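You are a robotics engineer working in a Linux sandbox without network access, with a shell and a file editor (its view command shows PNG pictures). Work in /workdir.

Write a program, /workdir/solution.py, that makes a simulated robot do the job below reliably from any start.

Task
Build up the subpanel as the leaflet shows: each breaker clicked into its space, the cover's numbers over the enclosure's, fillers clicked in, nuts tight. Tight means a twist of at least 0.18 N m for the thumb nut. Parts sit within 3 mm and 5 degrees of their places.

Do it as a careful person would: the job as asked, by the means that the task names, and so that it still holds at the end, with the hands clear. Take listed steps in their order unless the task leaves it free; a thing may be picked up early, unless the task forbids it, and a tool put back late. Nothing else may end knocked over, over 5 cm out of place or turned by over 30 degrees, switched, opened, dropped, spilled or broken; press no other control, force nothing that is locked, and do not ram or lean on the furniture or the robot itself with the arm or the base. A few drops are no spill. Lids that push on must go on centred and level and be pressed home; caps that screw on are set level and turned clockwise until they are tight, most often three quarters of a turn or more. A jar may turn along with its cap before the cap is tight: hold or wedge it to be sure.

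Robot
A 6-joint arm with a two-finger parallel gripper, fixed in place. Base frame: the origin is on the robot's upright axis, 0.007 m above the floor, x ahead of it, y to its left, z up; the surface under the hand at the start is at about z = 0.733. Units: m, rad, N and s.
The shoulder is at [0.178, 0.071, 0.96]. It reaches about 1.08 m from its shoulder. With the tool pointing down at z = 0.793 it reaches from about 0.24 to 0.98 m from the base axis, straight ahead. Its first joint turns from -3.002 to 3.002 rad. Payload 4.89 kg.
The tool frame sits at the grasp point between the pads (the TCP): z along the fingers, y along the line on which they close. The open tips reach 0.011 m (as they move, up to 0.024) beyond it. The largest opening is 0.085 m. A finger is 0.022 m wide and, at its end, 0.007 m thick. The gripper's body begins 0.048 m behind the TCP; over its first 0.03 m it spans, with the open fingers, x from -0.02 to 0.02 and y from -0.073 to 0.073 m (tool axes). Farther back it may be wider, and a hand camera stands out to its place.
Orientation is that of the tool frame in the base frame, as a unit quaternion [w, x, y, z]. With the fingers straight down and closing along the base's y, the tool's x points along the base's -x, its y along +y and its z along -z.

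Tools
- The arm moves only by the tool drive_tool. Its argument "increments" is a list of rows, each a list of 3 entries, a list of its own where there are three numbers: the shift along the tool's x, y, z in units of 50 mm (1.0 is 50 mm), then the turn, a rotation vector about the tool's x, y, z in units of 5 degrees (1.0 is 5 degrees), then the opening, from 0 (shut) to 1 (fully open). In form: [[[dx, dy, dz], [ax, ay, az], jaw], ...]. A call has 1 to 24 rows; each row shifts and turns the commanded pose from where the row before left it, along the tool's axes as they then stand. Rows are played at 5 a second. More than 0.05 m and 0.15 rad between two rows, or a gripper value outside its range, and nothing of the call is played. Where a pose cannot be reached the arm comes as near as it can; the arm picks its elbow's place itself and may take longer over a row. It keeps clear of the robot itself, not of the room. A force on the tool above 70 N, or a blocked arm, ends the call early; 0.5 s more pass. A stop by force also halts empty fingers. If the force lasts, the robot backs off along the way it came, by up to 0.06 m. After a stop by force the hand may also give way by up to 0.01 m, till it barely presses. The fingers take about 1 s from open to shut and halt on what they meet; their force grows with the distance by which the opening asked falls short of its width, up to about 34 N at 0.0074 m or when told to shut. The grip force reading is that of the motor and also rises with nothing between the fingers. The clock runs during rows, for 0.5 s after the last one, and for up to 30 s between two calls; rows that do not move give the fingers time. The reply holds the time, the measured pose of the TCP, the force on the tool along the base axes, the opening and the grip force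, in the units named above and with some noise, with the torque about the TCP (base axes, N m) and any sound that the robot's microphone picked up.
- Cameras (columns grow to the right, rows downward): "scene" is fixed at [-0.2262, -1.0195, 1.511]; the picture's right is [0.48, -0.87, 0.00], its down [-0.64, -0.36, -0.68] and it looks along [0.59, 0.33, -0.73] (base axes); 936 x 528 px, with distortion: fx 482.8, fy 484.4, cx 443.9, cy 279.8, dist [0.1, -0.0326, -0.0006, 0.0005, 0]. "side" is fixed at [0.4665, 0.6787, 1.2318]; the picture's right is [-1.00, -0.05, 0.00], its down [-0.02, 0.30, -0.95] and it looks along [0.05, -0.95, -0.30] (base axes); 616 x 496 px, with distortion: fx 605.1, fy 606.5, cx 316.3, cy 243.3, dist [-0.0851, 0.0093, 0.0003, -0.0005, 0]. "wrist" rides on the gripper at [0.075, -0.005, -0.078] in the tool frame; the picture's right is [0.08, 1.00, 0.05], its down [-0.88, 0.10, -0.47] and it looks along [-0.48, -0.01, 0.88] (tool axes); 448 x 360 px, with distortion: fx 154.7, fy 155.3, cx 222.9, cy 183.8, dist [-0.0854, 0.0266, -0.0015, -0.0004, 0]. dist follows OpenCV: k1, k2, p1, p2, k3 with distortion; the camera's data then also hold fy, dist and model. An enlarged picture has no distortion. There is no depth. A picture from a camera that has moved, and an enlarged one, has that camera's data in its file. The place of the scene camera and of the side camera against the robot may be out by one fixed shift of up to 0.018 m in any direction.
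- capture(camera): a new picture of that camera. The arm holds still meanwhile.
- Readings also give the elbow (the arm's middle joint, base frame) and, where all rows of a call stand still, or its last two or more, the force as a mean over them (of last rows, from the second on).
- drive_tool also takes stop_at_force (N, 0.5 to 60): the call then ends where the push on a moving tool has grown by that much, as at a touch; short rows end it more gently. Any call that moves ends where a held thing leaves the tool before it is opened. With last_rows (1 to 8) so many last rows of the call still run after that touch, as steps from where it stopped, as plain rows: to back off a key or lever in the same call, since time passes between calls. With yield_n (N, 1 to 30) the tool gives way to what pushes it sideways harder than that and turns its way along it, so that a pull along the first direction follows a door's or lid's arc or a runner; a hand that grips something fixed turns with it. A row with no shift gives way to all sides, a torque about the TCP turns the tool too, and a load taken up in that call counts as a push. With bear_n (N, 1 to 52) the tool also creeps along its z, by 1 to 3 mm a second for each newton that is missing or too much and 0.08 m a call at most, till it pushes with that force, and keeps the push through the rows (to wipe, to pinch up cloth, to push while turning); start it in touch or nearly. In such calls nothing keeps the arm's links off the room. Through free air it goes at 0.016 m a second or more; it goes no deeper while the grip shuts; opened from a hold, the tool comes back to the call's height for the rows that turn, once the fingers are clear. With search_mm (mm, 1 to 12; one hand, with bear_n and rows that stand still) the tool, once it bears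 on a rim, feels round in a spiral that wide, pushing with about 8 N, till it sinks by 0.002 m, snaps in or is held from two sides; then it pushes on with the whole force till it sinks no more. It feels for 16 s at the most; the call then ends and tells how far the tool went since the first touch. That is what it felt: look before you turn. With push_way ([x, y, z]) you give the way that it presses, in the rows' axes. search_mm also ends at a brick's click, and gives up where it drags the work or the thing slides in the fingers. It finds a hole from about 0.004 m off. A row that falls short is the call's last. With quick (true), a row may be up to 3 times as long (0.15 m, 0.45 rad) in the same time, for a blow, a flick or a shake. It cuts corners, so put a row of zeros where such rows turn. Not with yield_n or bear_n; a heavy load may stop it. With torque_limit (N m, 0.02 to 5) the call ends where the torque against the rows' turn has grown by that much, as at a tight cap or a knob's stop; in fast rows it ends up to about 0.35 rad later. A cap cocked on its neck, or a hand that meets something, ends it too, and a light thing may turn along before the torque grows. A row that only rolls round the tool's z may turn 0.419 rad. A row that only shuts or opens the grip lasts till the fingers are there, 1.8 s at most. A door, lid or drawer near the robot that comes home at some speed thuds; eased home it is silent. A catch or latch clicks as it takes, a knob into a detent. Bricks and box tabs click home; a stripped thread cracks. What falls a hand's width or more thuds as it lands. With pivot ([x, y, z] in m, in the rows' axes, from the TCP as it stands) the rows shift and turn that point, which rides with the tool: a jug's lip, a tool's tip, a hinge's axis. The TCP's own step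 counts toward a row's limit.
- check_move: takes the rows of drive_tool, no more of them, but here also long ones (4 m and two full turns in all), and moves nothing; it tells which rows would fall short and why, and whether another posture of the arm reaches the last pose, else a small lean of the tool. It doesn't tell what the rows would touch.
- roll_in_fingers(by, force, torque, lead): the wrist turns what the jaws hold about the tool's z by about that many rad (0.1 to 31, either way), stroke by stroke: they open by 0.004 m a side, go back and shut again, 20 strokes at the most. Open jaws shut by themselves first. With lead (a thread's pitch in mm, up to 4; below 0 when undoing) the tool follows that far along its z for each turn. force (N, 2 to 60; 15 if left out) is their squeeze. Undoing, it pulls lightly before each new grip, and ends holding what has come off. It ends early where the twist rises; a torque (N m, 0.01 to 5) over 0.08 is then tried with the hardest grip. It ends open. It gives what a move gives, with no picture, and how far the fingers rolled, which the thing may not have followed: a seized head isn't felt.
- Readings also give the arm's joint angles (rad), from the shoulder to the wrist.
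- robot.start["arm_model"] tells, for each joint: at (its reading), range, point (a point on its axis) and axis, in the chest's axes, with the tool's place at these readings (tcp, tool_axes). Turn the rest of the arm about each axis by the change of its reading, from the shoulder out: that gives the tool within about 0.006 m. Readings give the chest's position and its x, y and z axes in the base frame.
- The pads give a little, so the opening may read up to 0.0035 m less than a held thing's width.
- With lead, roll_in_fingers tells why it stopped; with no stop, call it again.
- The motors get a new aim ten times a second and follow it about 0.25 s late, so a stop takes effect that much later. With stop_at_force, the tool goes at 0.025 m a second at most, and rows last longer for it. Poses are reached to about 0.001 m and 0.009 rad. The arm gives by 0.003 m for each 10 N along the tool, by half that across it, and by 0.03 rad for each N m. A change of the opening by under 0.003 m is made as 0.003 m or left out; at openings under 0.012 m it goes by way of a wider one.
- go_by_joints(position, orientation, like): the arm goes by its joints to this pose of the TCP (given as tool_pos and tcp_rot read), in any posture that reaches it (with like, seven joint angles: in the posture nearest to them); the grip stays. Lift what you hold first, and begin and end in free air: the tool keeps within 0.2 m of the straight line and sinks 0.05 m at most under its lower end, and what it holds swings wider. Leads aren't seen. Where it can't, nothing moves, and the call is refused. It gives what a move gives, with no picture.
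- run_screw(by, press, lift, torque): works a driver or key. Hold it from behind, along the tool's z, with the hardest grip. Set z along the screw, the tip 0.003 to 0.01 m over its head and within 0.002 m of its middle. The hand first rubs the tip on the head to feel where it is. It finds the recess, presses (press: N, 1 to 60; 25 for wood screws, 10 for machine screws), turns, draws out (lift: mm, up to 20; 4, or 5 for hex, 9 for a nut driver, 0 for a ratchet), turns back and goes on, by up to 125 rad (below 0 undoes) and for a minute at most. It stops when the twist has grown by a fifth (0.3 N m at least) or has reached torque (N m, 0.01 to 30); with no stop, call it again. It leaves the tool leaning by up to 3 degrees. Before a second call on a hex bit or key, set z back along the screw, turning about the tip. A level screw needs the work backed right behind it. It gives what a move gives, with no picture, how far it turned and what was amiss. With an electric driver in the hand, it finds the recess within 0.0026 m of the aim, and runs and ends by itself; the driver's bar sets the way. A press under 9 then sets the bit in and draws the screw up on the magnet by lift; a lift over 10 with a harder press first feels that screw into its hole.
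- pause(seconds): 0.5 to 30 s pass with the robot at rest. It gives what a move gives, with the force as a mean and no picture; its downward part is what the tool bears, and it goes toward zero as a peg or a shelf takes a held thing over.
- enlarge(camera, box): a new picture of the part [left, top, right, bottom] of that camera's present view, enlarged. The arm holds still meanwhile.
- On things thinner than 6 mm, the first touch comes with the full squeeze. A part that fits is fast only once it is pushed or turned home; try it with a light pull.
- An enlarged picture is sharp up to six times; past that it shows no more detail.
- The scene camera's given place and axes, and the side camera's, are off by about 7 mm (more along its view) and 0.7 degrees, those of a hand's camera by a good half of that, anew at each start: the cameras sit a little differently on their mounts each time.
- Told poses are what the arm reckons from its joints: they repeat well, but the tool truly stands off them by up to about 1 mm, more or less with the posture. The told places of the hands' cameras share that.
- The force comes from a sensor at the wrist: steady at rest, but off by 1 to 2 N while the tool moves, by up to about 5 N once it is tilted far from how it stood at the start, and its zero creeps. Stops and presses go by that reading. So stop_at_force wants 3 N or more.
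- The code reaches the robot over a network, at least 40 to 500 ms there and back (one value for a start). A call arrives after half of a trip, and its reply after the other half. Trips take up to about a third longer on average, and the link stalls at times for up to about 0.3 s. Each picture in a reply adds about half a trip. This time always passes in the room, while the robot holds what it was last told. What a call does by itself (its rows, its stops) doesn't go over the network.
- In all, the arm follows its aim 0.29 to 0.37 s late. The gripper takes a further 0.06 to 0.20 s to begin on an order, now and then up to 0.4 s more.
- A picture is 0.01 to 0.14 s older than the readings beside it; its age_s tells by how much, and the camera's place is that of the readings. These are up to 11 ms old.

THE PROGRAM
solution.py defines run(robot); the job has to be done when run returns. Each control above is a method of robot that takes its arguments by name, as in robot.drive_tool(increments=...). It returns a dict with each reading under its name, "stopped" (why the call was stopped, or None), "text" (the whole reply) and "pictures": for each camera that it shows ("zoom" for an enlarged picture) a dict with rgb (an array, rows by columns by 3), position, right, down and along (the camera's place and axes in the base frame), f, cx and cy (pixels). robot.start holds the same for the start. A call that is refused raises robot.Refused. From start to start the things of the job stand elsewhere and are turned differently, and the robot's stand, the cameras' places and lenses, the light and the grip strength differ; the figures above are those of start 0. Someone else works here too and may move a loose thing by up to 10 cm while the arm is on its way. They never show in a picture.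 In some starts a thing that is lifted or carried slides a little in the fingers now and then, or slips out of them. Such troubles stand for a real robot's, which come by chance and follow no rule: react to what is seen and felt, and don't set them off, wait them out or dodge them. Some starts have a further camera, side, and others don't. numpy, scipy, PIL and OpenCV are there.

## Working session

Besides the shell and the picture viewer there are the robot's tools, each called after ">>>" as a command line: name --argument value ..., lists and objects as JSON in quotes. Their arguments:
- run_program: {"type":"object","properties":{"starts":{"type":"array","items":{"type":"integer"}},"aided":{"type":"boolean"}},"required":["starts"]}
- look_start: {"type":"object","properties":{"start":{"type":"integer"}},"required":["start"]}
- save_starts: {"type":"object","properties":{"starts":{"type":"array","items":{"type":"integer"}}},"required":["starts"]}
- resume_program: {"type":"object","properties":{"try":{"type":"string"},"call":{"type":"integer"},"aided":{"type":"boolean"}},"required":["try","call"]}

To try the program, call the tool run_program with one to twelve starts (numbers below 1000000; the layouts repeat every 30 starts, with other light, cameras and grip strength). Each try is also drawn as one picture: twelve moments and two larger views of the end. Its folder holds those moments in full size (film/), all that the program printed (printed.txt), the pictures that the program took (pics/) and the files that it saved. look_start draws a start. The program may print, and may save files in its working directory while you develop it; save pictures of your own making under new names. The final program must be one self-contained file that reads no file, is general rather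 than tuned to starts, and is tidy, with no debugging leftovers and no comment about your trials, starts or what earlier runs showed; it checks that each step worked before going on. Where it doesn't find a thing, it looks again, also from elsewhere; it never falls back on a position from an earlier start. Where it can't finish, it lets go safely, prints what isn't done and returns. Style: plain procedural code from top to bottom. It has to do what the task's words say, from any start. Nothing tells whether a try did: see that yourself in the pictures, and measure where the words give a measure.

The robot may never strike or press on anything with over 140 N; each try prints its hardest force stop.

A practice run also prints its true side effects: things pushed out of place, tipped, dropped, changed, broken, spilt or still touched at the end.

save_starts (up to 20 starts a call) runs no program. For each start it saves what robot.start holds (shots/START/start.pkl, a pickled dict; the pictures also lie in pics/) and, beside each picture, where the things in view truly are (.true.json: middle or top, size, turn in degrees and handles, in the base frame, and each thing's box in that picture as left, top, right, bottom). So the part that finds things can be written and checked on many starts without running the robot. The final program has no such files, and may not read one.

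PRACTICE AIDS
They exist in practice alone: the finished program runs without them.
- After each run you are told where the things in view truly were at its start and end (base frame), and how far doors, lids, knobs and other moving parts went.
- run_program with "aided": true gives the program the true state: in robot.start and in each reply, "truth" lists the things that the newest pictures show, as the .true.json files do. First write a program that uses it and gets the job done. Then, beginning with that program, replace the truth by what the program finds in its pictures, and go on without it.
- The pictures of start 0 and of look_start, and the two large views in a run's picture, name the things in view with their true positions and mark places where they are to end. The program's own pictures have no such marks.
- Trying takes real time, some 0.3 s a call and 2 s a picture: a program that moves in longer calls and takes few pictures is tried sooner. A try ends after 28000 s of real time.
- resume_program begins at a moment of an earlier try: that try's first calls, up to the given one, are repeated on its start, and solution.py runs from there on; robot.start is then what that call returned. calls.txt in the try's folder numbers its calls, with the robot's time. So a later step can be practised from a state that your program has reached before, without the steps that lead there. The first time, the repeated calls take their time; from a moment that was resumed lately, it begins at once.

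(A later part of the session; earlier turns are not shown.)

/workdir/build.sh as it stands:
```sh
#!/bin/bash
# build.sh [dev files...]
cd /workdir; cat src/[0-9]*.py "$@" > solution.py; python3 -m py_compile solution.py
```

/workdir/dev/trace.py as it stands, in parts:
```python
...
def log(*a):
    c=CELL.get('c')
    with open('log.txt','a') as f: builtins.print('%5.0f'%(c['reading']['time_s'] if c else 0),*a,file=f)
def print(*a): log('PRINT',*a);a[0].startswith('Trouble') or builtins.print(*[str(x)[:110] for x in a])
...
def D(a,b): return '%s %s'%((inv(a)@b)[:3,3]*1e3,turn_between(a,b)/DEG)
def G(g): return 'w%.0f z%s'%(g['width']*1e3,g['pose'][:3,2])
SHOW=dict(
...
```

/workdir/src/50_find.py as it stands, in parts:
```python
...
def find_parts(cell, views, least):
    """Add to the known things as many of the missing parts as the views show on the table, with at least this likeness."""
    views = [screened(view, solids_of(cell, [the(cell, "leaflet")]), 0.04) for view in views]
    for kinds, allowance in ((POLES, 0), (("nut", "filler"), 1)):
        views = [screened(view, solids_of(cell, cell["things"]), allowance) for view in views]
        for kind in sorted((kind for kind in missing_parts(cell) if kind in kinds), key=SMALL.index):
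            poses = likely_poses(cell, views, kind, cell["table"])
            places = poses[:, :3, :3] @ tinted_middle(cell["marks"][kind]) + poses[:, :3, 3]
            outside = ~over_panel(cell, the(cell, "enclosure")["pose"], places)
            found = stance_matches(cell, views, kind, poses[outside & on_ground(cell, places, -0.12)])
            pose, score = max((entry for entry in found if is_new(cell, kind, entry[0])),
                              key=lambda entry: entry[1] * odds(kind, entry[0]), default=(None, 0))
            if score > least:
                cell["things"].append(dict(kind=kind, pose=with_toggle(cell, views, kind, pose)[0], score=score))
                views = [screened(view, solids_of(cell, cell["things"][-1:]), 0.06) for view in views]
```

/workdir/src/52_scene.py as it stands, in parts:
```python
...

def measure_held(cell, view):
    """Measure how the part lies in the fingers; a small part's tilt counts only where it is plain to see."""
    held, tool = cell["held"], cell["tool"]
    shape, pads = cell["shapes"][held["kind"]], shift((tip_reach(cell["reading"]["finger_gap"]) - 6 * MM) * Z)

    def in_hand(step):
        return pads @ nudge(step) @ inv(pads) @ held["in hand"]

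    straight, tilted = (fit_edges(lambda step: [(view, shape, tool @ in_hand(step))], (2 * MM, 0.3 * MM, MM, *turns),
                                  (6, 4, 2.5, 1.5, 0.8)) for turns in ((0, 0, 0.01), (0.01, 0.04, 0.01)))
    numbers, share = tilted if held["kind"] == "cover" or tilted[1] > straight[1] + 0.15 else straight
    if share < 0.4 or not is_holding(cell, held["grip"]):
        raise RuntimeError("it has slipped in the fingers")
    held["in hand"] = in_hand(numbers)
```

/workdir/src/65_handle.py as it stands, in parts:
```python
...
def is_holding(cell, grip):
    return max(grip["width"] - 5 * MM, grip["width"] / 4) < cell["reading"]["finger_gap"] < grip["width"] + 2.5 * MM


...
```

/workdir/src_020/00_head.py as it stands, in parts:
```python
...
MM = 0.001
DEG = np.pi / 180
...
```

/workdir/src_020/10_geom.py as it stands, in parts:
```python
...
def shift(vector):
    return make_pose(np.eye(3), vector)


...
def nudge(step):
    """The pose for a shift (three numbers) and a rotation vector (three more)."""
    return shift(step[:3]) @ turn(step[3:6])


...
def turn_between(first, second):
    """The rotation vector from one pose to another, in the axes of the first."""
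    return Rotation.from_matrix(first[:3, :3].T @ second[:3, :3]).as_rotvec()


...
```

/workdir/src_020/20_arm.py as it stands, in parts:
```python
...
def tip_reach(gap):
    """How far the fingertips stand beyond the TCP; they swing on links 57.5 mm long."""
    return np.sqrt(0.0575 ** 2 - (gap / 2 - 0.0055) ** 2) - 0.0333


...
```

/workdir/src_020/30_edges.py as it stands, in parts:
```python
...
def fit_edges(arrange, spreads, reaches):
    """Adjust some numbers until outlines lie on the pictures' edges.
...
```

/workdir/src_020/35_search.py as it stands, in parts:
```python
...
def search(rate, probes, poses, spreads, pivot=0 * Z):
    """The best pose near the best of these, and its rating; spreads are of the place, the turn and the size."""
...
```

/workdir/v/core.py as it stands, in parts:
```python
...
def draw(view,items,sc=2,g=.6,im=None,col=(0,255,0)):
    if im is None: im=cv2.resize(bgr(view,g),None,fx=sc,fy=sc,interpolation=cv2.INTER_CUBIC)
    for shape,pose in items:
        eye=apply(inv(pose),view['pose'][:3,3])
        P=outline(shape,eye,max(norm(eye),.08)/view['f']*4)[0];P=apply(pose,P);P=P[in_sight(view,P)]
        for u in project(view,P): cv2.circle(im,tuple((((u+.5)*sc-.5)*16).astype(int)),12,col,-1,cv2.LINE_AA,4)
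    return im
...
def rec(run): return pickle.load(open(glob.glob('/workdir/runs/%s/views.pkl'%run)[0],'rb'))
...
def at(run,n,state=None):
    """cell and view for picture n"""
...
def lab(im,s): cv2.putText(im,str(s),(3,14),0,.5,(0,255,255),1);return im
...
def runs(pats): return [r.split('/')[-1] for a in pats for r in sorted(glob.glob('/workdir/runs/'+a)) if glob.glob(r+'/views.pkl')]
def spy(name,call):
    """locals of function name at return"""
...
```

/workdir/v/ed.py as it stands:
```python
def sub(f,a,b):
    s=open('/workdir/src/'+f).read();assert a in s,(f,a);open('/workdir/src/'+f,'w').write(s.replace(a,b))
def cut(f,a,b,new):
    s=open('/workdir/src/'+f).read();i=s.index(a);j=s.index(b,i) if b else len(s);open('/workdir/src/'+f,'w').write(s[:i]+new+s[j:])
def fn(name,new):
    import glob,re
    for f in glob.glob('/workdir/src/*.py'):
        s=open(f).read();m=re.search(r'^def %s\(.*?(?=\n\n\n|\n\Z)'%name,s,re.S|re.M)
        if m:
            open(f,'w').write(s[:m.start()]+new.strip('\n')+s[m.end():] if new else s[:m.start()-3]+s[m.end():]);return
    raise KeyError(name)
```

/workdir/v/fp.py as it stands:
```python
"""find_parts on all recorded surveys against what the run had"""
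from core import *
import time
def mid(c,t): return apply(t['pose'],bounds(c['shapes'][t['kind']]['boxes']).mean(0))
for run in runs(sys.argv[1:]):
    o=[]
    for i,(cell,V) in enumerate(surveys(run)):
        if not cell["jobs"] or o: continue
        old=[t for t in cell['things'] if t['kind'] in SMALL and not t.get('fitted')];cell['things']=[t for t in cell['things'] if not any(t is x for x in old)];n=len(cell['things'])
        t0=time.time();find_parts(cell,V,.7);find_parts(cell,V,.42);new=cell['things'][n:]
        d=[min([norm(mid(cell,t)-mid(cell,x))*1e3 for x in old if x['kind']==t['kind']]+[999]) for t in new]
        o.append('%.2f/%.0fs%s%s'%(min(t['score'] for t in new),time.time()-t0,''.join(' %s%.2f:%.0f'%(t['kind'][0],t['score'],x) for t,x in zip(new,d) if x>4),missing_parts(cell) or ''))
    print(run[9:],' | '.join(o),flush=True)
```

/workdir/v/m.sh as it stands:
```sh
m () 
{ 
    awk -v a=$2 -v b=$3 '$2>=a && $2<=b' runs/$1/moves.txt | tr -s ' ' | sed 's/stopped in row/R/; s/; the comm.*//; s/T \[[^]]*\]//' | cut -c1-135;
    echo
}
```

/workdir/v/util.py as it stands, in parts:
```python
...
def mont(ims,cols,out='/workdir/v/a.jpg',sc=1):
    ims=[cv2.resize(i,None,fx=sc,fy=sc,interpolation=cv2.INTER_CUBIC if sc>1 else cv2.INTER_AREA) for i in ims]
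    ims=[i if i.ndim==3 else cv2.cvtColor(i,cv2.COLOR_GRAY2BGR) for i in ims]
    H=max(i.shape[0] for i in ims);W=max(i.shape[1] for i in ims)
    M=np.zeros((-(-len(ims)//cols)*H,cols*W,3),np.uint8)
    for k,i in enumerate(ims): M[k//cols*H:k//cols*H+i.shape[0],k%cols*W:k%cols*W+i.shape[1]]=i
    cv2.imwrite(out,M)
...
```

```bash
cd /workdir && export OMP_NUM_THREADS=1 && sed -i 's/likely_poses(cell, views, kind, cell\["table"\])/likely_poses(cell, views, kind)/' src/50_find.py; . v/m.sh; m 023_start68 1058 1080 | cut -c1-90; cd v; (timeout 550 python3 fp.py '023_start6[0-5]' '019_start2[0468]' > /tmp/a.txt 2>&1 & timeout 550 python3 fp.py '023_start6[6-9]' '023_start7*' '018_start1[2467]' > /tmp/b.txt 2>&1; wait); cat /tmp/a.txt /tmp/b.txt | tr '\n' ';'; cat > t1.py <<'EOF'
from core import *
import re
ims=[]
for run in runs(['023_*']):
  for line in open('/workdir/runs/%s/log.txt'%run):
    m=re.search(r'measure_held v(\d+) c\d+ sh ([\d.]+)',line)
    if m and float(m[2])<.72:
        n=int(m[1]);c,v=at(run,n);h=c['held'];sh=c['shapes'][h['kind']];p0=c['tool']@h['in hand']
        if h['kind']=='filler': continue
        measure_held(c,v)
        im=draw(v,[(sh,p0)],sc=.8,g=.7,col=(0,0,255));im=draw(v,[(sh,c['tool']@h['in hand'])],sc=.8,im=im)
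        ims.append(lab(im,'%s:%d %s'%(run[9:],n,m[2])))
mont(ims,4)
EOF
python3 t1.py
```

```text
564 1058 set_gap [532.4 441.5 807.8] F [-0.4 -0.4 0.2]  gap 41.2 
565 1060 pick_up [532.3 441.7 838.7] F [ 0.1 0. -1.6]  gap 41.2 
566 1066 travel [828.5 84.1 912.6] F [-0.1 0.4 -0.8]  gap 41.2 
567 1068 travel [856.2 -5.8 912.2] F [-0.3 -0.1 -1.1]  gap 41.2 
570 1069 set_in [856.3 -6.8 912.1] F [-0.2 0.1 -0.8]  gap 41.2 
571 1074 set_in [856.7 -6. 837.6] F [-0.1 1.4 -1.9]  gap 41.2 R 21: the force on the tool 
572 1077 raise_hand [856.9 -5.7 915.1] F [-0.3 0.1 -1.4]  gap 41.2 

60 0.73/16s;61 0.77/16s;62 0.66/16s;63 0.69/17s;64 0.79/17s;65 0.60/18s;20 0.73/18s;24 0.70/19s;26 0.70/17s;28 0.76/16s;66 0.77/17s;68 0.71/16s;69 0.76/15s;70 0.77/15s;71 0.79/17s;73 0.78/18s;12 0.73/18s;14 0.77/18s;16 0.75/16s;17 0.77/15s;
```

View /workdir/v/a.jpg

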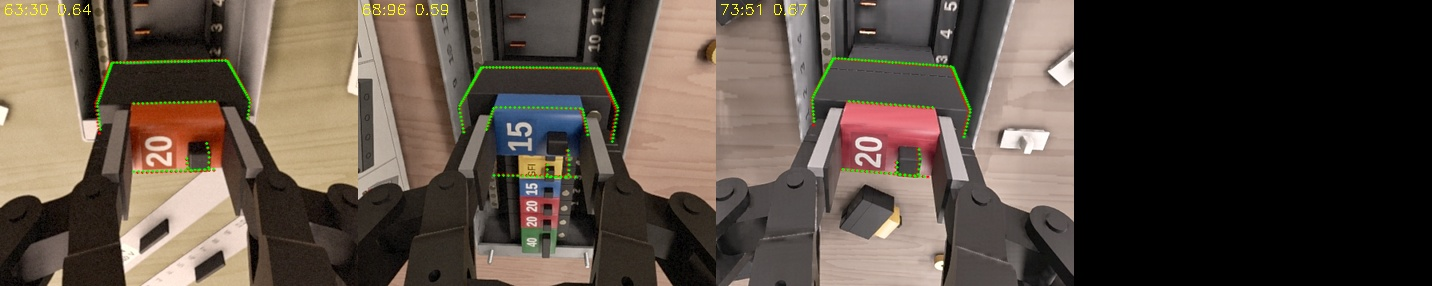

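```bash
cd /workdir && export OMP_NUM_THREADS=1 && for k in 62 63 65; do grep -m1 find_parts runs/023_start$k/log.txt; done; python3 - <<'EOF'
import sys; sys.path.insert(0,'/workdir/v')
from ed import *
fn('measure_held','''
def measure_held(cell, view):
    """Measure how the part lies in the fingers; a slide or a small part's tilt counts only where it is plain to see."""
    held, tool, fits = cell["held"], cell["tool"], []
    shape, pads = cell["shapes"][held["kind"]], shift((tip_reach(cell["reading"]["finger_gap"]) - 6 * MM) * Z)

    def in_hand(step):
        return pads @ nudge(step) @ shift(slip * MM * Z) @ inv(pads) @ held["in hand"]

    for slip, tilt in itertools.product((0, 4, 8, 12), (1,) if held["kind"] == "cover" else (0, 1)):
        numbers, share = fit_edges(lambda step: [(view, shape, tool @ in_hand(step))],
                                   (2 * MM, 0.3 * MM, MM, 0.01 * tilt, 0.04 * tilt, 0.01), (6, 4, 2.5, 1.5, 0.8))
        fits.append((share - 0.15 * tilt - 0.08 * (slip > 0), share, in_hand(numbers)))
    _, share, pose = max(fits, key=lambda fit: fit[0])
    if share < 0.4 or not is_holding(cell, held["grip"]):
        raise RuntimeError("it has slipped in the fingers")
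    held["in hand"] = pose
''')
s=open('/workdir/dev/trace.py').read();import re
s=re.sub(r" measure_held=lambda l:.*\n"," measure_held=lambda l:('sh %.2f'%l['share'],HD(l)),\n",s).replace("def G(g)","def HD(l): m=inv(l['pads'])@l['pose']@l['held']['grip']['pose']@l['pads'];return D(np.eye(4),m)\ndef G(g)")
open('/workdir/dev/trace.py','w').write(s)
EOF
cd v; cat > t1.py <<'EOF'
from core import *
import re
for run in runs(sys.argv[1:]):
  o=[];k=0
  for line in open('/workdir/runs/%s/log.txt'%run):
    m=re.search(r'measure_held v(\d+) c\d+ sh ([\d.]+)',line)
    if m:
        n=int(m[1]);c,v=at(run,n);l=spy('measure_held',lambda:measure_held(c,v));M=inv(l['pads'])@l['pose']@l['held']['grip']['pose']@l['pads'];k+=1
        if abs(M[2,3])>.0022 or l['share']>float(m[2])+.02: o.append('%s%d %s>%.2f %s%s'%(c['held']['kind'][0],n,m[2],l['share'],(M[:3,3]*1e3).round(1),(turn_between(np.eye(4),M)/DEG).round()))
  print(run[9:],k,*o,flush=True);rec.cache_clear()
EOF
(python3 t1.py '023_*' > /tmp/a.txt 2>&1 & python3 t1.py '019_start2[0468]' '018_start1[24679]' > /tmp/b.txt 2>&1; wait); cat /tmp/a.txt /tmp/b.txt | tr -s ' '
```

```text
   90 find_parts v22 c46 g0.66 r0.85 r0.82 r0.82 b0.88 b0.87 b0.85 y0.86 y0.85 n0.81 n0.81 n0.78 n0.76 f0.93 f0.92
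   92 find_parts v22 c46 g0.69 r0.81 r0.80 r0.80 b0.86 b0.83 b0.82 y0.85 y0.82 n0.92 n0.91 n0.91 n0.79 f0.92 f0.91
  101 find_parts v22 c46 g0.78 r0.85 r0.82 r0.78 b0.86 b0.84 b0.83 y0.83 y0.80 n0.78 n0.76 n0.70 n0.60 f0.91 f0.90
60 16 c114 0.88>0.88 [0.1 0.4 3. ][ 1. -0. 0.]
61 0
62 16 r31 0.73>0.73 [0.5 0.3 4.6][ 0. 0. -0.] y52 0.77>0.86 [-0.4 0.3 1. ][ 0. 0. -0.] c76 0.78>0.89 [-0.6 0.7 5.3][ 1. -0. 0.]
63 17
64 16
65 16
66 16 n89 0.90>0.98 [-0.5 0. 1.3][ 0. 0. -0.]
68 17 b73 0.97>0.97 [0.4 0.1 5.1][ 0. 0. -0.] b96 0.59>0.83 [ 1.3 0.4 11.3][0. 0. 0.] b127 0.95>0.95 [0.6 0.6 5.1][ 0. 0. -0.]
69 16
70 16 y65 0.82>0.82 [0.6 0. 2.5][0. 0. 0.]
71 16 y75 0.89>0.89 [-1.1 -0. 4.6][ 0. 0. -1.] b97 0.92>0.92 [0.7 0.4 2.2][0. 0. 0.]
73 17
20 17 b52 0.56>0.89 [ 0.4 0.3 12.6][ 0. 0. -0.] y72 0.75>0.83 [-0.2 0.3 4.7][0. 0. 0.] r88 0.74>0.96 [1.1 0.1 6.4][ 0. 0. -0.]
24 16 f78 0.55>0.70 [ 2.1 -0.4 1. ][0. 0. 0.]
26 16
28 17 r81 0.50>0.90 [1.5 0.3 8. ][-0. -1. -0.] f124 0.55>0.55 [ 2.2 -0.2 2.5][0. 0. 0.]
12 16 g71 0.91>0.91 [0.4 0.3 4. ][ 0. 0. -0.] r76 0.84>0.84 [ 0.2 -0.1 3.4][ 0. 0. -0.] b105 0.84>0.84 [ 0.8 -0. 3. ][ 0. 0. -0.]
14 16 r63 0.89>0.89 [1. 0.1 3.2][0. 0. 1.]
16 16
17 16
19 16
```

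```bash
cd /workdir && ./build.sh dev/trace.py && rm -rf src_020 && cp -r src src_024
```

```text
(no output)
```

>>> run_program --starts '[61,67,75,78,81,82,83,85,87,89,72,80]'

```text
start 61: the program ran to its end; ended at 2641 s after 1085 calls; force stops 1, the hardest at 79 N; side effects: none; picture: runs/024_start61/film.png
truly, at the start (base frame, m): subpanel enclosure middle [0.721, -0.267, 0.781], turned -13.0 degrees; subpanel cover middle [0.643, -0.631, 0.753], turned -133.0 degrees; green breaker middle [0.936, 0.079, 0.766], turned -77.0 degrees; red breaker middle [0.707, -0.092, 0.754], turned 110.0 degrees; red breaker middle [0.631, 0.228, 0.754], turned 160.0 degrees; blue breaker middle [0.917, 0.244, 0.754], turned 49.0 degrees; yellow breaker middle [0.564, 0.076, 0.754], turned 45.0 degrees; yellow breaker middle [0.887, -0.115, 0.754], turned -87.0 degrees; blue breaker middle [0.728, 0.129, 0.754], turned 1.0 degrees; red breaker middle [0.622, 0.007, 0.754], turned 171.0 degrees; blue breaker middle [0.817, 0.124, 0.754], turned -136.0 degrees; filler plate middle [0.498, -0.263, 0.751], turned 166.0 degrees; filler plate middle [0.643, -0.406, 0.751], turned 21.0 degrees; thumb nut middle [0.568, -0.068, 0.748], turned 128.0 degrees; thumb nut middle [0.553, 0.198, 0.748], turned 174.0 degrees; thumb nut middle [0.732, 0.025, 0.748], turned -96.0 degrees
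truly, at the end (base frame, m): subpanel enclosure middle [0.721, -0.266, 0.781], turned -13.0 degrees; subpanel cover middle [0.722, -0.267, 0.816], turned -12.0 degrees; green breaker middle [0.594, -0.238, 0.786], turned -13.0 degrees; red breaker middle [0.632, -0.247, 0.786], turned -13.0 degrees; red breaker middle [0.784, -0.281, 0.786], turned -12.0 degrees; blue breaker middle [0.809, -0.286, 0.786], turned -13.0 degrees; yellow breaker middle [0.733, -0.269, 0.786], turned -12.0 degrees; yellow breaker middle [0.708, -0.264, 0.786], turned -13.0 degrees; blue breaker middle [0.683, -0.258, 0.786], turned -12.0 degrees; red breaker middle [0.657, -0.252, 0.786], turned -13.0 degrees; blue breaker middle [0.759, -0.275, 0.786], turned -13.0 degrees; filler plate middle [0.861, -0.298, 0.811], turned 168.0 degrees; filler plate middle [0.835, -0.292, 0.811], turned 168.0 degrees; thumb nut middle [0.541, -0.289, 0.813], turned -90.0 degrees; thumb nut middle [0.568, -0.17, 0.813], turned -62.0 degrees; thumb nut middle [0.9, -0.244, 0.813], turned 52.0 degrees
The subpanel is built.

start 67: the program ran to its end; ended at 2646 s after 1240 calls; force stops 0; side effects: none; picture: runs/024_start67/film.png
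truly, at the start (base frame, m): subpanel enclosure middle [0.514, 0.431, 0.79], turned -30.0 degrees; subpanel cover middle [0.763, 0.228, 0.762], turned -122.0 degrees; green breaker middle [0.313, 0.78, 0.775], turned -61.0 degrees; red breaker middle [0.098, 0.659, 0.762], turned 168.0 degrees; red breaker middle [0.274, 0.395, 0.762], turned 91.0 degrees; blue breaker middle [0.379, 0.672, 0.762], turned 90.0 degrees; yellow breaker middle [0.098, 0.529, 0.762], turned 101.0 degrees; yellow breaker middle [0.12, 0.784, 0.762], turned -110.0 degrees; blue breaker middle [0.264, 0.532, 0.762], turned 76.0 degrees; red breaker middle [0.678, 0.505, 0.762], turned 142.0 degrees; blue breaker middle [0.484, 0.607, 0.762], turned 51.0 degrees; filler plate middle [0.353, 0.313, 0.76], turned -89.0 degrees; filler plate middle [0.545, 0.234, 0.76], turned -25.0 degrees; thumb nut middle [0.174, 0.432, 0.756], turned -40.0 degrees; thumb nut middle [0.458, 0.231, 0.756], turned -121.0 degrees; thumb nut middle [0.31, 0.595, 0.756], turned 98.0 degrees
truly, at the end (base frame, m): subpanel enclosure middle [0.514, 0.43, 0.79], turned -30.0 degrees; subpanel cover middle [0.515, 0.43, 0.826], turned -30.0 degrees; green breaker middle [0.399, 0.496, 0.796], turned -30.0 degrees; red breaker middle [0.571, 0.397, 0.796], turned -30.0 degrees; red breaker middle [0.434, 0.476, 0.796], turned -30.0 degrees; blue breaker middle [0.594, 0.384, 0.796], turned -30.0 degrees; yellow breaker middle [0.502, 0.437, 0.796], turned -30.0 degrees; yellow breaker middle [0.525, 0.424, 0.796], turned -30.0 degrees; blue breaker middle [0.548, 0.41, 0.796], turned -30.0 degrees; red breaker middle [0.457, 0.463, 0.796], turned -30.0 degrees; blue breaker middle [0.48, 0.45, 0.796],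 turned -30.0 degrees; filler plate middle [0.618, 0.371, 0.821], turned -30.0 degrees; filler plate middle [0.641, 0.358, 0.821], turned -29.0 degrees; thumb nut middle [0.395, 0.571, 0.823], turned 136.0 degrees; thumb nut middle [0.696, 0.397, 0.823], turned 74.0 degrees; thumb nut middle [0.633, 0.289, 0.823], turned -112.0 degrees
The subpanel is built.

start 75: the program ran to its end; ended at 2136 s after 939 calls; force stops 0; side effects: none; picture: runs/024_start75/film.png
truly, at the start (base frame, m): subpanel enclosure middle [0.82, -0.237, 0.782], turned 61.0 degrees; subpanel cover middle [0.755, -0.713, 0.754], turned -5.0 degrees; green breaker middle [0.706, 0.246, 0.768], turned -169.0 degrees; red breaker middle [0.734, 0.034, 0.754], turned -74.0 degrees; red breaker middle [0.603, 0.059, 0.754], turned -126.0 degrees; blue breaker middle [0.846, 0.03, 0.754], turned -163.0 degrees; yellow breaker middle [0.645, -0.058, 0.754], turned 41.0 degrees; yellow breaker middle [0.959, 0.029, 0.754], turned 76.0 degrees; blue breaker middle [0.59, 0.304, 0.754], turned 162.0 degrees; red breaker middle [0.841, 0.238, 0.754], turned -5.0 degrees; blue breaker middle [0.946, 0.248, 0.754], turned -145.0 degrees; filler plate middle [0.588, -0.393, 0.752], turned 171.0 degrees; filler plate middle [0.588, -0.196, 0.752], turned 71.0 degrees; thumb nut middle [0.646, -0.274, 0.748], turned 72.0 degrees; thumb nut middle [0.803, 0.133, 0.748], turned -176.0 degrees; thumb nut middle [0.641, -0.214, 0.748], turned -179.0 degrees
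truly, at the end (base frame, m): subpanel enclosure middle [0.809, -0.237, 0.782], turned 61.0 degrees; subpanel cover middle [0.809, -0.236, 0.819], turned 61.0 degrees; green breaker middle [0.743, -0.354, 0.788], turned 61.0 degrees; red breaker middle [0.763, -0.319, 0.788], turned 61.0 degrees; red breaker middle [0.776, -0.295, 0.788], turned 61.0 degrees; blue breaker middle [0.789, -0.272, 0.788], turned 61.0 degrees; yellow breaker middle [0.815, -0.225, 0.788], turned 61.0 degrees; yellow breaker middle [0.802, -0.248, 0.788], turned 61.0 degrees; blue breaker middle [0.854, -0.155, 0.788], turned 61.0 degrees; red breaker middle [0.841, -0.178, 0.788], turned 60.0 degrees; blue breaker middle [0.828, -0.202, 0.788], turned 61.0 degrees; filler plate middle [0.881, -0.107, 0.814], turned -119.0 degrees; filler plate middle [0.868, -0.131, 0.814], turned 61.0 degrees; thumb nut middle [0.778, -0.421, 0.816], turned 57.0 degrees; thumb nut middle [0.668, -0.36, 0.816], turned -27.0 degrees; thumb nut middle [0.839, -0.052, 0.816], turned 28.0 degrees
The subpanel is built.

start 78: the program ran to its end; ended at 1983 s after 910 calls; force stops 0; side effects: none; picture: runs/024_start78/film.png
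truly, at the start (base frame, m): subpanel enclosure middle [0.652, -0.262, 0.78], turned -96.0 degrees; subpanel cover middle [0.542, -0.679, 0.755], turned 34.0 degrees; green breaker middle [0.85, 0.168, 0.767], turned -88.0 degrees; red breaker middle [0.868, 0.013, 0.755], turned 83.0 degrees; red breaker middle [0.611, 0.006, 0.755], turned 25.0 degrees; blue breaker middle [0.783, 0.118, 0.755], turned 93.0 degrees; yellow breaker middle [0.763, -0.008, 0.755], turned 2.0 degrees; yellow breaker middle [0.621, 0.163, 0.755], turned -105.0 degrees; blue breaker middle [0.75, 0.198, 0.755], turned 23.0 degrees; red breaker middle [0.867, -0.23, 0.755], turned 8.0 degrees; blue breaker middle [0.513, -0.094, 0.778], turned 144.0 degrees; filler plate middle [0.475, -0.336, 0.753], turned 90.0 degrees; filler plate middle [0.811, -0.363, 0.753], turned -32.0 degrees; thumb nut middle [0.587, 0.082, 0.75], turned 17.0 degrees; thumb nut middle [0.545, -0.203, 0.75], turned -37.0 degrees; thumb nut middle [0.532, -0.024, 0.75], turned -151.0 degrees
truly, at the end (base frame, m): subpanel enclosure middle [0.649, -0.268, 0.78], turned -96.0 degrees; subpanel cover middle [0.648, -0.269, 0.812], turned -97.0 degrees; green breaker middle [0.662, -0.151, 0.785], turned -97.0 degrees; red breaker middle [0.642, -0.326, 0.785], turned -97.0 degrees; red breaker middle [0.655, -0.209, 0.785], turned -97.0 degrees; blue breaker middle [0.645, -0.303, 0.785], turned -96.0 degrees; yellow breaker middle [0.65, -0.256, 0.785], turned -96.0 degrees; yellow breaker middle [0.647, -0.279, 0.785], turned -96.0 degrees; blue breaker middle [0.639, -0.35, 0.785], turned -96.0 degrees; red breaker middle [0.658, -0.186, 0.785], turned -96.0 degrees; blue breaker middle [0.653, -0.233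, 0.785], turned -97.0 degrees; filler plate middle [0.636, -0.374, 0.808], turned -97.0 degrees; filler plate middle [0.633, -0.397, 0.808], turned -97.0 degrees; thumb nut middle [0.721, -0.12, 0.81], turned 125.0 degrees; thumb nut middle [0.61, -0.107, 0.81], turned 101.0 degrees; thumb nut middle [0.576, -0.416, 0.81], turned -52.0 degrees
The subpanel is built.

start 81: the program ran to its end; ended at 2073 s after 998 calls; force stops 0; side effects: none; picture: runs/024_start81/film.png
truly, at the start (base frame, m): subpanel enclosure middle [0.753, -0.265, 0.79], turned -103.0 degrees; subpanel cover middle [0.687, -0.668, 0.762], turned -14.0 degrees; green breaker middle [0.943, -0.14, 0.776], turned -149.0 degrees; red breaker middle [0.809, -0.027, 0.762], turned -59.0 degrees; red breaker middle [0.897, 0.217, 0.762], turned 29.0 degrees; blue breaker middle [0.917, 0.052, 0.762], turned -138.0 degrees; yellow breaker middle [0.708, 0.248, 0.762], turned 20.0 degrees; yellow breaker middle [1.013, 0.079, 0.762], turned 59.0 degrees; blue breaker middle [0.654, 0.126, 0.762], turned -142.0 degrees; red breaker middle [0.852, 0.136, 0.762], turned -129.0 degrees; blue breaker middle [0.703, -0.018, 0.762], turned -44.0 degrees; filler plate middle [0.779, 0.154, 0.759], turned 171.0 degrees; filler plate middle [0.9, -0.256, 0.759], turned -105.0 degrees; thumb nut middle [0.542, -0.239, 0.756], turned -142.0 degrees; thumb nut middle [0.604, -0.143, 0.756], turned -98.0 degrees; thumb nut middle [0.571, -0.491, 0.756], turned -52.0 degrees
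truly, at the end (base frame, m): subpanel enclosure middle [0.753, -0.266, 0.79], turned -103.0 degrees; subpanel cover middle [0.752, -0.267, 0.828], turned -103.0 degrees; green breaker middle [0.783, -0.133, 0.796], turned -103.0 degrees; red breaker middle [0.774, -0.173, 0.796], turned -102.0 degrees; red breaker middle [0.738, -0.332, 0.796], turned -103.0 degrees; blue breaker middle [0.732, -0.359, 0.796], turned -103.0 degrees; yellow breaker middle [0.75, -0.279, 0.796], turned -103.0 degrees; yellow breaker middle [0.756, -0.252, 0.796], turned -102.0 degrees; blue breaker middle [0.744, -0.306, 0.796], turned -103.0 degrees; red breaker middle [0.768, -0.199, 0.796], turned -103.0 degrees; blue breaker middle [0.762, -0.226, 0.796], turned -103.0 degrees; filler plate middle [0.719, -0.413, 0.823], turned 77.0 degrees; filler plate middle [0.725, -0.386, 0.823], turned -103.0 degrees; thumb nut middle [0.776, -0.454, 0.825], turned -86.0 degrees; thumb nut middle [0.73, -0.077, 0.825], turned 124.0 degrees; thumb nut middle [0.855, -0.105, 0.825], turned 29.0 degrees
The subpanel is built.

start 82: the program ran to its end; ended at 2160 s after 1019 calls; force stops 0; side effects: none; picture: runs/024_start82/film.png
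truly, at the start (base frame, m): subpanel enclosure middle [0.778, -0.058, 0.786], turned -112.0 degrees; subpanel cover middle [0.769, -0.51, 0.76], turned -29.0 degrees; green breaker middle [0.876, 0.353, 0.772], turned -135.0 degrees; red breaker middle [0.77, 0.346, 0.76], turned 47.0 degrees; red breaker middle [0.568, 0.119, 0.76], turned -103.0 degrees; blue breaker middle [0.733, 0.218, 0.76], turned -60.0 degrees; yellow breaker middle [0.531, -0.001, 0.76], turned 137.0 degrees; yellow breaker middle [0.659, 0.367, 0.76], turned 145.0 degrees; blue breaker middle [0.542, 0.384, 0.76], turned -9.0 degrees; red breaker middle [0.863, 0.194, 0.76], turned -98.0 degrees; blue breaker middle [0.602, 0.242, 0.76], turned 38.0 degrees; filler plate middle [0.703, -0.288, 0.758], turned 141.0 degrees; filler plate middle [0.6, -0.254, 0.758], turned -66.0 degrees; thumb nut middle [0.525, 0.257, 0.755], turned -140.0 degrees; thumb nut middle [0.834, -0.278, 0.755], turned -77.0 degrees; thumb nut middle [0.532, -0.114, 0.755], turned 123.0 degrees
truly, at the end (base frame, m): subpanel enclosure middle [0.772, -0.061, 0.786], turned -113.0 degrees; subpanel cover middle [0.772, -0.062, 0.819], turned -113.0 degrees; green breaker middle [0.819, 0.049, 0.791], turned -113.0 degrees; red breaker middle [0.749, -0.117, 0.791], turned -112.0 degrees; red breaker middle [0.796, -0.006, 0.791], turned -113.0 degrees; blue breaker middle [0.786, -0.028, 0.791], turned -113.0 degrees; yellow breaker middle [0.777, -0.05, 0.791], turned -113.0 degrees; yellow breaker middle [0.768, -0.072, 0.791], turned -113.0 degrees; blue breaker middle [0.74, -0.139, 0.791], turned -113.0 degrees; red breaker middle [0.805, 0.016, 0.791], turned -113.0 degrees; blue breaker middle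 [0.758, -0.095, 0.791], turned -113.0 degrees; filler plate middle [0.73, -0.161, 0.814], turned 67.0 degrees; filler plate middle [0.721, -0.183, 0.814], turned 67.0 degrees; thumb nut middle [0.886, 0.062, 0.816], turned -77.0 degrees; thumb nut middle [0.781, 0.106, 0.816], turned -161.0 degrees; thumb nut middle [0.659, -0.185, 0.816], turned -150.0 degrees
The subpanel is built.

start 83: the program ran to its end; ended at 2134 s after 1022 calls; force stops 0; side effects: none; picture: runs/024_start83/film.png
truly, at the start (base frame, m): subpanel enclosure middle [0.731, -0.204, 0.781], turned -96.0 degrees; subpanel cover middle [0.759, -0.6, 0.754], turned 6.0 degrees; green breaker middle [0.853, 0.035, 0.767], turned 80.0 degrees; red breaker middle [0.721, 0.035, 0.754], turned 33.0 degrees; red breaker middle [0.605, 0.012, 0.754], turned 82.0 degrees; blue breaker middle [0.931, 0.176, 0.754], turned -156.0 degrees; yellow breaker middle [0.554, -0.177, 0.754], turned -136.0 degrees; yellow breaker middle [0.687, 0.164, 0.754], turned 3.0 degrees; blue breaker middle [0.792, 0.205, 0.754], turned -89.0 degrees; red breaker middle [0.591, 0.231, 0.754], turned -120.0 degrees; blue breaker middle [0.559, 0.099, 0.754], turned 75.0 degrees; filler plate middle [0.854, -0.17, 0.752], turned -6.0 degrees; filler plate middle [0.885, -0.078, 0.752], turned 153.0 degrees; thumb nut middle [0.626, -0.444, 0.749], turned -126.0 degrees; thumb nut middle [0.532, -0.345, 0.749], turned -176.0 degrees; thumb nut middle [0.537, -0.416, 0.749], turned 129.0 degrees
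truly, at the end (base frame, m): subpanel enclosure middle [0.734, -0.204, 0.781], turned -97.0 degrees; subpanel cover middle [0.734, -0.205, 0.816], turned -96.0 degrees; green breaker middle [0.748, -0.077, 0.786], turned -97.0 degrees; red breaker middle [0.741, -0.14, 0.786], turned -97.0 degrees; red breaker middle [0.744, -0.115, 0.786], turned -97.0 degrees; blue breaker middle [0.729, -0.242, 0.786], turned -97.0 degrees; yellow breaker middle [0.735, -0.191, 0.786], turned -97.0 degrees; yellow breaker middle [0.732, -0.217, 0.786], turned -97.0 degrees; blue breaker middle [0.723, -0.293, 0.786], turned -97.0 degrees; red breaker middle [0.726, -0.268, 0.786], turned -97.0 degrees; blue breaker middle [0.738, -0.166, 0.786], turned -97.0 degrees; filler plate middle [0.721, -0.319, 0.811], turned -96.0 degrees; filler plate middle [0.719, -0.345, 0.811], turned 84.0 degrees; thumb nut middle [0.654, -0.364, 0.813], turned 70.0 degrees; thumb nut middle [0.774, -0.378, 0.813], turned 38.0 degrees; thumb nut middle [0.813, -0.044, 0.813], turned -7.0 degrees
The subpanel is built.

start 85: the program ran to its end; ended at 2039 s after 879 calls; force stops 0; side effects: none; picture: runs/024_start85/film.png
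truly, at the start (base frame, m): subpanel enclosure middle [0.741, -0.318, 0.774], turned -103.0 degrees; subpanel cover middle [0.619, -0.731, 0.745], turned -91.0 degrees; green breaker middle [0.851, -0.017, 0.759], turned 122.0 degrees; red breaker middle [0.748, -0.039, 0.745], turned -113.0 degrees; red breaker middle [0.645, 0.163, 0.745], turned -112.0 degrees; blue breaker middle [0.909, 0.084, 0.745], turned -34.0 degrees; yellow breaker middle [0.595, -0.08, 0.745], turned 79.0 degrees; yellow breaker middle [0.644, 0.037, 0.745], turned 41.0 degrees; blue breaker middle [0.566, 0.012, 0.745], turned -172.0 degrees; red breaker middle [0.915, -0.127, 0.745], turned 137.0 degrees; blue breaker middle [0.962, -0.039, 0.745], turned 71.0 degrees; filler plate middle [0.577, -0.291, 0.743], turned 143.0 degrees; filler plate middle [0.612, -0.208, 0.743], turned -60.0 degrees; thumb nut middle [0.745, 0.079, 0.74], turned -168.0 degrees; thumb nut middle [0.668, -0.042, 0.74], turned -26.0 degrees; thumb nut middle [0.509, -0.369, 0.74], turned -162.0 degrees
truly, at the end (base frame, m): subpanel enclosure middle [0.743, -0.319, 0.774], turned -103.0 degrees; subpanel cover middle [0.744, -0.318, 0.811], turned -103.0 degrees; green breaker middle [0.774, -0.188, 0.78], turned -103.0 degrees; red breaker middle [0.758, -0.253, 0.78], turned -103.0 degrees; red breaker middle [0.727, -0.384, 0.78], turned -104.0 degrees; blue breaker middle [0.721, -0.41, 0.78], turned -103.0 degrees; yellow breaker middle [0.746, -0.305, 0.78], turned -103.0 degrees; yellow breaker middle [0.74, -0.332, 0.78], turned -103.0 degrees; blue breaker middle [0.734, -0.358, 0.78], turned -103.0 degrees; red breaker middle [0.764, -0.227, 0.78], turned -103.0 degrees; blue breaker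 middle [0.752, -0.279, 0.78], turned -104.0 degrees; filler plate middle [0.71, -0.462, 0.805], turned 77.0 degrees; filler plate middle [0.716, -0.436, 0.805], turned -103.0 degrees; thumb nut middle [0.845, -0.161, 0.807], turned -26.0 degrees; thumb nut middle [0.64, -0.476, 0.807], turned 124.0 degrees; thumb nut middle [0.764, -0.505, 0.807], turned 178.0 degrees
The subpanel is built.

start 87: the program ran to its end; ended at 2092 s after 985 calls; force stops 1, the hardest at 70 N; side effects: none; picture: runs/024_start87/film.png
truly, at the start (base frame, m): subpanel enclosure middle [0.908, -0.165, 0.775], turned -87.0 degrees; subpanel cover middle [0.827, -0.49, 0.75], turned 156.0 degrees; green breaker middle [1.044, 0.227, 0.762], turned -136.0 degrees; red breaker middle [0.821, 0.104, 0.75], turned -114.0 degrees; red breaker middle [0.797, 0.357, 0.75], turned 47.0 degrees; blue breaker middle [0.714, 0.195, 0.75], turned 119.0 degrees; yellow breaker middle [0.621, -0.107, 0.75], turned 15.0 degrees; yellow breaker middle [0.963, 0.09, 0.75], turned 62.0 degrees; blue breaker middle [0.686, 0.329, 0.75], turned -42.0 degrees; red breaker middle [0.71, -0.002, 0.75], turned 138.0 degrees; blue breaker middle [0.929, 0.249, 0.75], turned 57.0 degrees; filler plate middle [0.706, -0.158, 0.748], turned 13.0 degrees; filler plate middle [0.73, -0.086, 0.748], turned -2.0 degrees; thumb nut middle [0.706, 0.073, 0.745], turned -174.0 degrees; thumb nut middle [0.646, 0.264, 0.745], turned -120.0 degrees; thumb nut middle [0.644, 0.063, 0.745], turned 53.0 degrees
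truly, at the end (base frame, m): subpanel enclosure middle [0.868, -0.05, 0.775], turned -89.0 degrees; subpanel cover middle [0.867, -0.051, 0.808], turned -89.0 degrees; green breaker middle [0.865, 0.069, 0.78], turned -89.0 degrees; red breaker middle [0.866, 0.01, 0.78], turned -89.0 degrees; red breaker middle [0.869, -0.11, 0.78], turned -89.0 degrees; blue breaker middle [0.867, -0.014, 0.78], turned -89.0 degrees; yellow breaker middle [0.868, -0.062, 0.78], turned -89.0 degrees; yellow breaker middle [0.867, -0.038, 0.78], turned -89.0 degrees; blue breaker middle [0.87, -0.133, 0.78], turned -88.0 degrees; red breaker middle [0.866, 0.033, 0.78], turned -89.0 degrees; blue breaker middle [0.868, -0.086, 0.78], turned -89.0 degrees; filler plate middle [0.87, -0.182, 0.803], turned -89.0 degrees; filler plate middle [0.87, -0.158, 0.803], turned -89.0 degrees; thumb nut middle [0.927, -0.206, 0.805], turned -106.0 degrees; thumb nut middle [0.921, 0.108, 0.805], turned -31.0 degrees; thumb nut middle [0.815, -0.208, 0.805], turned 131.0 degrees
The subpanel is built.

start 89: the program ran to its end; ended at 2080 s after 946 calls; force stops 0; side effects: none; picture: runs/024_start89/film.png
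truly, at the start (base frame, m): subpanel enclosure middle [0.749, -0.3, 0.769], turned -110.0 degrees; subpanel cover middle [0.669, -0.711, 0.744], turned -136.0 degrees; green breaker middle [0.847, 0.221, 0.756], turned -172.0 degrees; red breaker middle [0.622, -0.101, 0.744], turned -38.0 degrees; red breaker middle [0.571, 0.149, 0.744], turned 25.0 degrees; blue breaker middle [0.723, 0.116, 0.744], turned 76.0 degrees; yellow breaker middle [0.973, 0.101, 0.744], turned -130.0 degrees; yellow breaker middle [0.641, 0.303, 0.744], turned 142.0 degrees; blue breaker middle [0.9, -0.321, 0.744], turned 82.0 degrees; red breaker middle [0.838, -0.08, 0.744], turned -136.0 degrees; blue breaker middle [0.677, 0.016, 0.744], turned 41.0 degrees; filler plate middle [0.59, 0.03, 0.742], turned 170.0 degrees; filler plate middle [0.539, -0.37, 0.742], turned 112.0 degrees; thumb nut middle [0.595, -0.407, 0.739], turned 18.0 degrees; thumb nut middle [0.526, -0.135, 0.739], turned -84.0 degrees; thumb nut middle [0.534, -0.216, 0.739], turned -68.0 degrees
truly, at the end (base frame, m): subpanel enclosure middle [0.748, -0.3, 0.769], turned -110.0 degrees; subpanel cover middle [0.748, -0.3, 0.803], turned -111.0 degrees; green breaker middle [0.79, -0.187, 0.775], turned -111.0 degrees; red breaker middle [0.769, -0.244, 0.775], turned -110.0 degrees; red breaker middle [0.727, -0.356, 0.775], turned -110.0 degrees; blue breaker middle [0.719, -0.379, 0.775], turned -110.0 degrees; yellow breaker middle [0.752, -0.289, 0.775], turned -110.0 degrees; yellow breaker middle [0.744, -0.311, 0.775], turned -111.0 degrees; blue breaker middle [0.761, -0.266, 0.775], turned -111.0 degrees; red breaker middle [0.777, -0.221, 0.775], turned -110.0 degrees; blue breaker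 middle [0.735, -0.334, 0.775], turned -110.0 degrees; filler plate middle [0.701, -0.424, 0.798], turned 69.0 degrees; filler plate middle [0.709, -0.402, 0.798], turned 70.0 degrees; thumb nut middle [0.746, -0.468, 0.8], turned 62.0 degrees; thumb nut middle [0.856, -0.172, 0.8], turned 153.0 degrees; thumb nut middle [0.639, -0.429, 0.8], turned -40.0 degrees
The subpanel is built.

start 72: the program ran to its end; ended at 1958 s after 863 calls; force stops 0; side effects: none; picture: runs/024_start72/film.png
truly, at the start (base frame, m): subpanel enclosure middle [0.683, -0.236, 0.791], turned -99.0 degrees; subpanel cover middle [0.583, -0.649, 0.762], turned -96.0 degrees; green breaker middle [0.67, 0.057, 0.776], turned 178.0 degrees; red breaker middle [0.927, 0.22, 0.762], turned -97.0 degrees; red breaker middle [0.815, 0.037, 0.762], turned -135.0 degrees; blue breaker middle [0.748, 0.249, 0.762], turned 42.0 degrees; yellow breaker middle [1.057, 0.007, 0.762], turned -51.0 degrees; yellow breaker middle [0.547, -0.139, 0.762], turned -152.0 degrees; blue breaker middle [0.566, 0.107, 0.762], turned 36.0 degrees; red breaker middle [0.638, 0.293, 0.762], turned 27.0 degrees; blue breaker middle [0.883, -0.046, 0.762], turned -25.0 degrees; filler plate middle [0.528, -0.03, 0.76], turned 180.0 degrees; filler plate middle [0.489, -0.415, 0.76], turned 178.0 degrees; thumb nut middle [0.816, -0.308, 0.756], turned -12.0 degrees; thumb nut middle [0.549, -0.224, 0.756], turned -120.0 degrees; thumb nut middle [0.465, -0.319, 0.756], turned 86.0 degrees
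truly, at the end (base frame, m): subpanel enclosure middle [0.683, -0.236, 0.791], turned -99.0 degrees; subpanel cover middle [0.683, -0.237, 0.829], turned -99.0 degrees; green breaker middle [0.705, -0.1, 0.797], turned -100.0 degrees; red breaker middle [0.672, -0.304, 0.797], turned -99.0 degrees; red breaker middle [0.698, -0.141, 0.797], turned -100.0 degrees; blue breaker middle [0.667, -0.331, 0.797], turned -99.0 degrees; yellow breaker middle [0.68, -0.25, 0.797], turned -99.0 degrees; yellow breaker middle [0.685, -0.222, 0.797], turned -99.0 degrees; blue breaker middle [0.676, -0.277, 0.797], turned -100.0 degrees; red breaker middle [0.694, -0.168, 0.797], turned -100.0 degrees; blue breaker middle [0.689, -0.195, 0.797], turned -99.0 degrees; filler plate middle [0.664, -0.359, 0.824], turned 81.0 degrees; filler plate middle [0.659, -0.387, 0.824], turned 81.0 degrees; thumb nut middle [0.648, -0.047, 0.826], turned -55.0 degrees; thumb nut middle [0.717, -0.425, 0.826], turned -38.0 degrees; thumb nut middle [0.776, -0.068, 0.826], turned -102.0 degrees
The subpanel is built.

start 80: the program ran to its end; ended at 2144 s after 969 calls; force stops 0; side effects: none; picture: runs/024_start80/film.png
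truly, at the start (base frame, m): subpanel enclosure middle [0.841, -0.286, 0.772], turned -79.0 degrees; subpanel cover middle [0.88, -0.631, 0.745], turned -7.0 degrees; green breaker middle [0.96, 0.006, 0.758], turned 136.0 degrees; red breaker middle [0.79, -0.062, 0.769], turned -62.0 degrees; red breaker middle [0.675, 0.13, 0.745], turned 109.0 degrees; blue breaker middle [0.657, -0.124, 0.745], turned 31.0 degrees; yellow breaker middle [0.96, -0.1, 0.745], turned -179.0 degrees; yellow breaker middle [0.798, 0.022, 0.745], turned -149.0 degrees; blue breaker middle [0.809, 0.224, 0.745], turned 2.0 degrees; red breaker middle [0.648, 0.018, 0.745], turned -77.0 degrees; blue breaker middle [0.96, 0.2, 0.745], turned 48.0 degrees; filler plate middle [0.71, 0.261, 0.743], turned 106.0 degrees; filler plate middle [0.675, -0.45, 0.743], turned -171.0 degrees; thumb nut middle [0.647, -0.215, 0.74], turned 115.0 degrees; thumb nut middle [0.791, 0.153, 0.74], turned 137.0 degrees; thumb nut middle [0.689, -0.254, 0.74], turned -79.0 degrees
truly, at the end (base frame, m): subpanel enclosure middle [0.797, -0.246, 0.772], turned -89.0 degrees; subpanel cover middle [0.797, -0.247, 0.806], turned -89.0 degrees; green breaker middle [0.795, -0.12, 0.777], turned -89.0 degrees; red breaker middle [0.796, -0.158, 0.777], turned -89.0 degrees; red breaker middle [0.798, -0.309, 0.777], turned -89.0 degrees; blue breaker middle [0.797, -0.208, 0.777], turned -89.0 degrees; yellow breaker middle [0.797, -0.233, 0.777], turned -89.0 degrees; yellow breaker middle [0.797, -0.258, 0.777], turned -89.0 degrees; blue breaker middle [0.799, -0.334, 0.777], turned -89.0 degrees; red breaker middle [0.796, -0.183, 0.777], turned -89.0 degrees; blue breaker middle [0.798, -0.284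, 0.777], turned -89.0 degrees; filler plate middle [0.801, -0.385, 0.802], turned 91.0 degrees; filler plate middle [0.8, -0.36, 0.802], turned 91.0 degrees; thumb nut middle [0.86, -0.41, 0.803], turned -6.0 degrees; thumb nut middle [0.854, -0.08, 0.803], turned -175.0 degrees; thumb nut middle [0.735, -0.082, 0.803], turned -21.0 degrees
The subpanel is built.
```

```bash
cd /workdir; ls runs | tail -30; for r in runs/024_*; do echo "== $r"; grep -h "PRINT Trouble" $r/log.txt|cut -c1-160; done; grep "passed its limit" runs/024_*/log.txt | cut -c1-300
```

```text
019_start28
019_start29
019_start3
019_start4
021_start20
022_start20
023_start60
023_start61
023_start62
023_start63
023_start64
023_start65
023_start66
023_start68
023_start69
023_start70
023_start71
023_start73
024_start61
024_start67
024_start72
024_start75
024_start78
024_start80
024_start81
024_start82
024_start83
024_start85
024_start87
024_start89
== runs/024_start61
  813 PRINT Trouble with the blue: the fingers met something on their way to it
== runs/024_start67
  218 PRINT Trouble with the red: the fingers missed it
  596 PRINT Trouble with the blue: the fingers missed it
  828 PRINT Trouble with the blue: the fingers missed it
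== runs/024_start72
== runs/024_start75
== runs/024_start78
  831 PRINT Trouble with the blue: the fingers missed it
== runs/024_start80
  952 PRINT Trouble with the cover: the hand did not arrive (stopped in row 4: the held thing left the tool; the commanded pose is now the measured one)
== runs/024_start81
  228 PRINT Trouble with the red: the hand did not arrive (stopped in row 18: the held thing left the tool; the commanded pose is now the measured one)
  765 PRINT Trouble with the blue: the hand did not arrive (stopped in row 5: the held thing left the tool; the commanded pose is now the measured one)
== runs/024_start82
 1094 PRINT Trouble with the filler: it would not go into its seat
== runs/024_start83
  354 PRINT Trouble with the red: the hand did not arrive (stopped in row 7: the held thing left the tool; the commanded pose is now the measured one)
  952 PRINT Trouble with the blue: the fingers met something on their way to it
== runs/024_start85
 1282 PRINT Trouble with the nut: the fingers missed it
== runs/024_start87
  269 PRINT Trouble with the red: the fingers missed it
== runs/024_start89
  618 PRINT Trouble with the yellow: the fingers missed it
runs/024_start61/log.txt: 1021   call 472 heard snap stopped stopped in row 1: the force on the tool passed its limit at 79 N (the readings are from after the stop); the commanded pose is now the measured one
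runs/024_start87/log.txt: 1009   call 522 heard None stopped stopped in row 1: the force on the tool passed its limit at 70 N (the readings are from after the stop); the commanded pose is now the measured one
```

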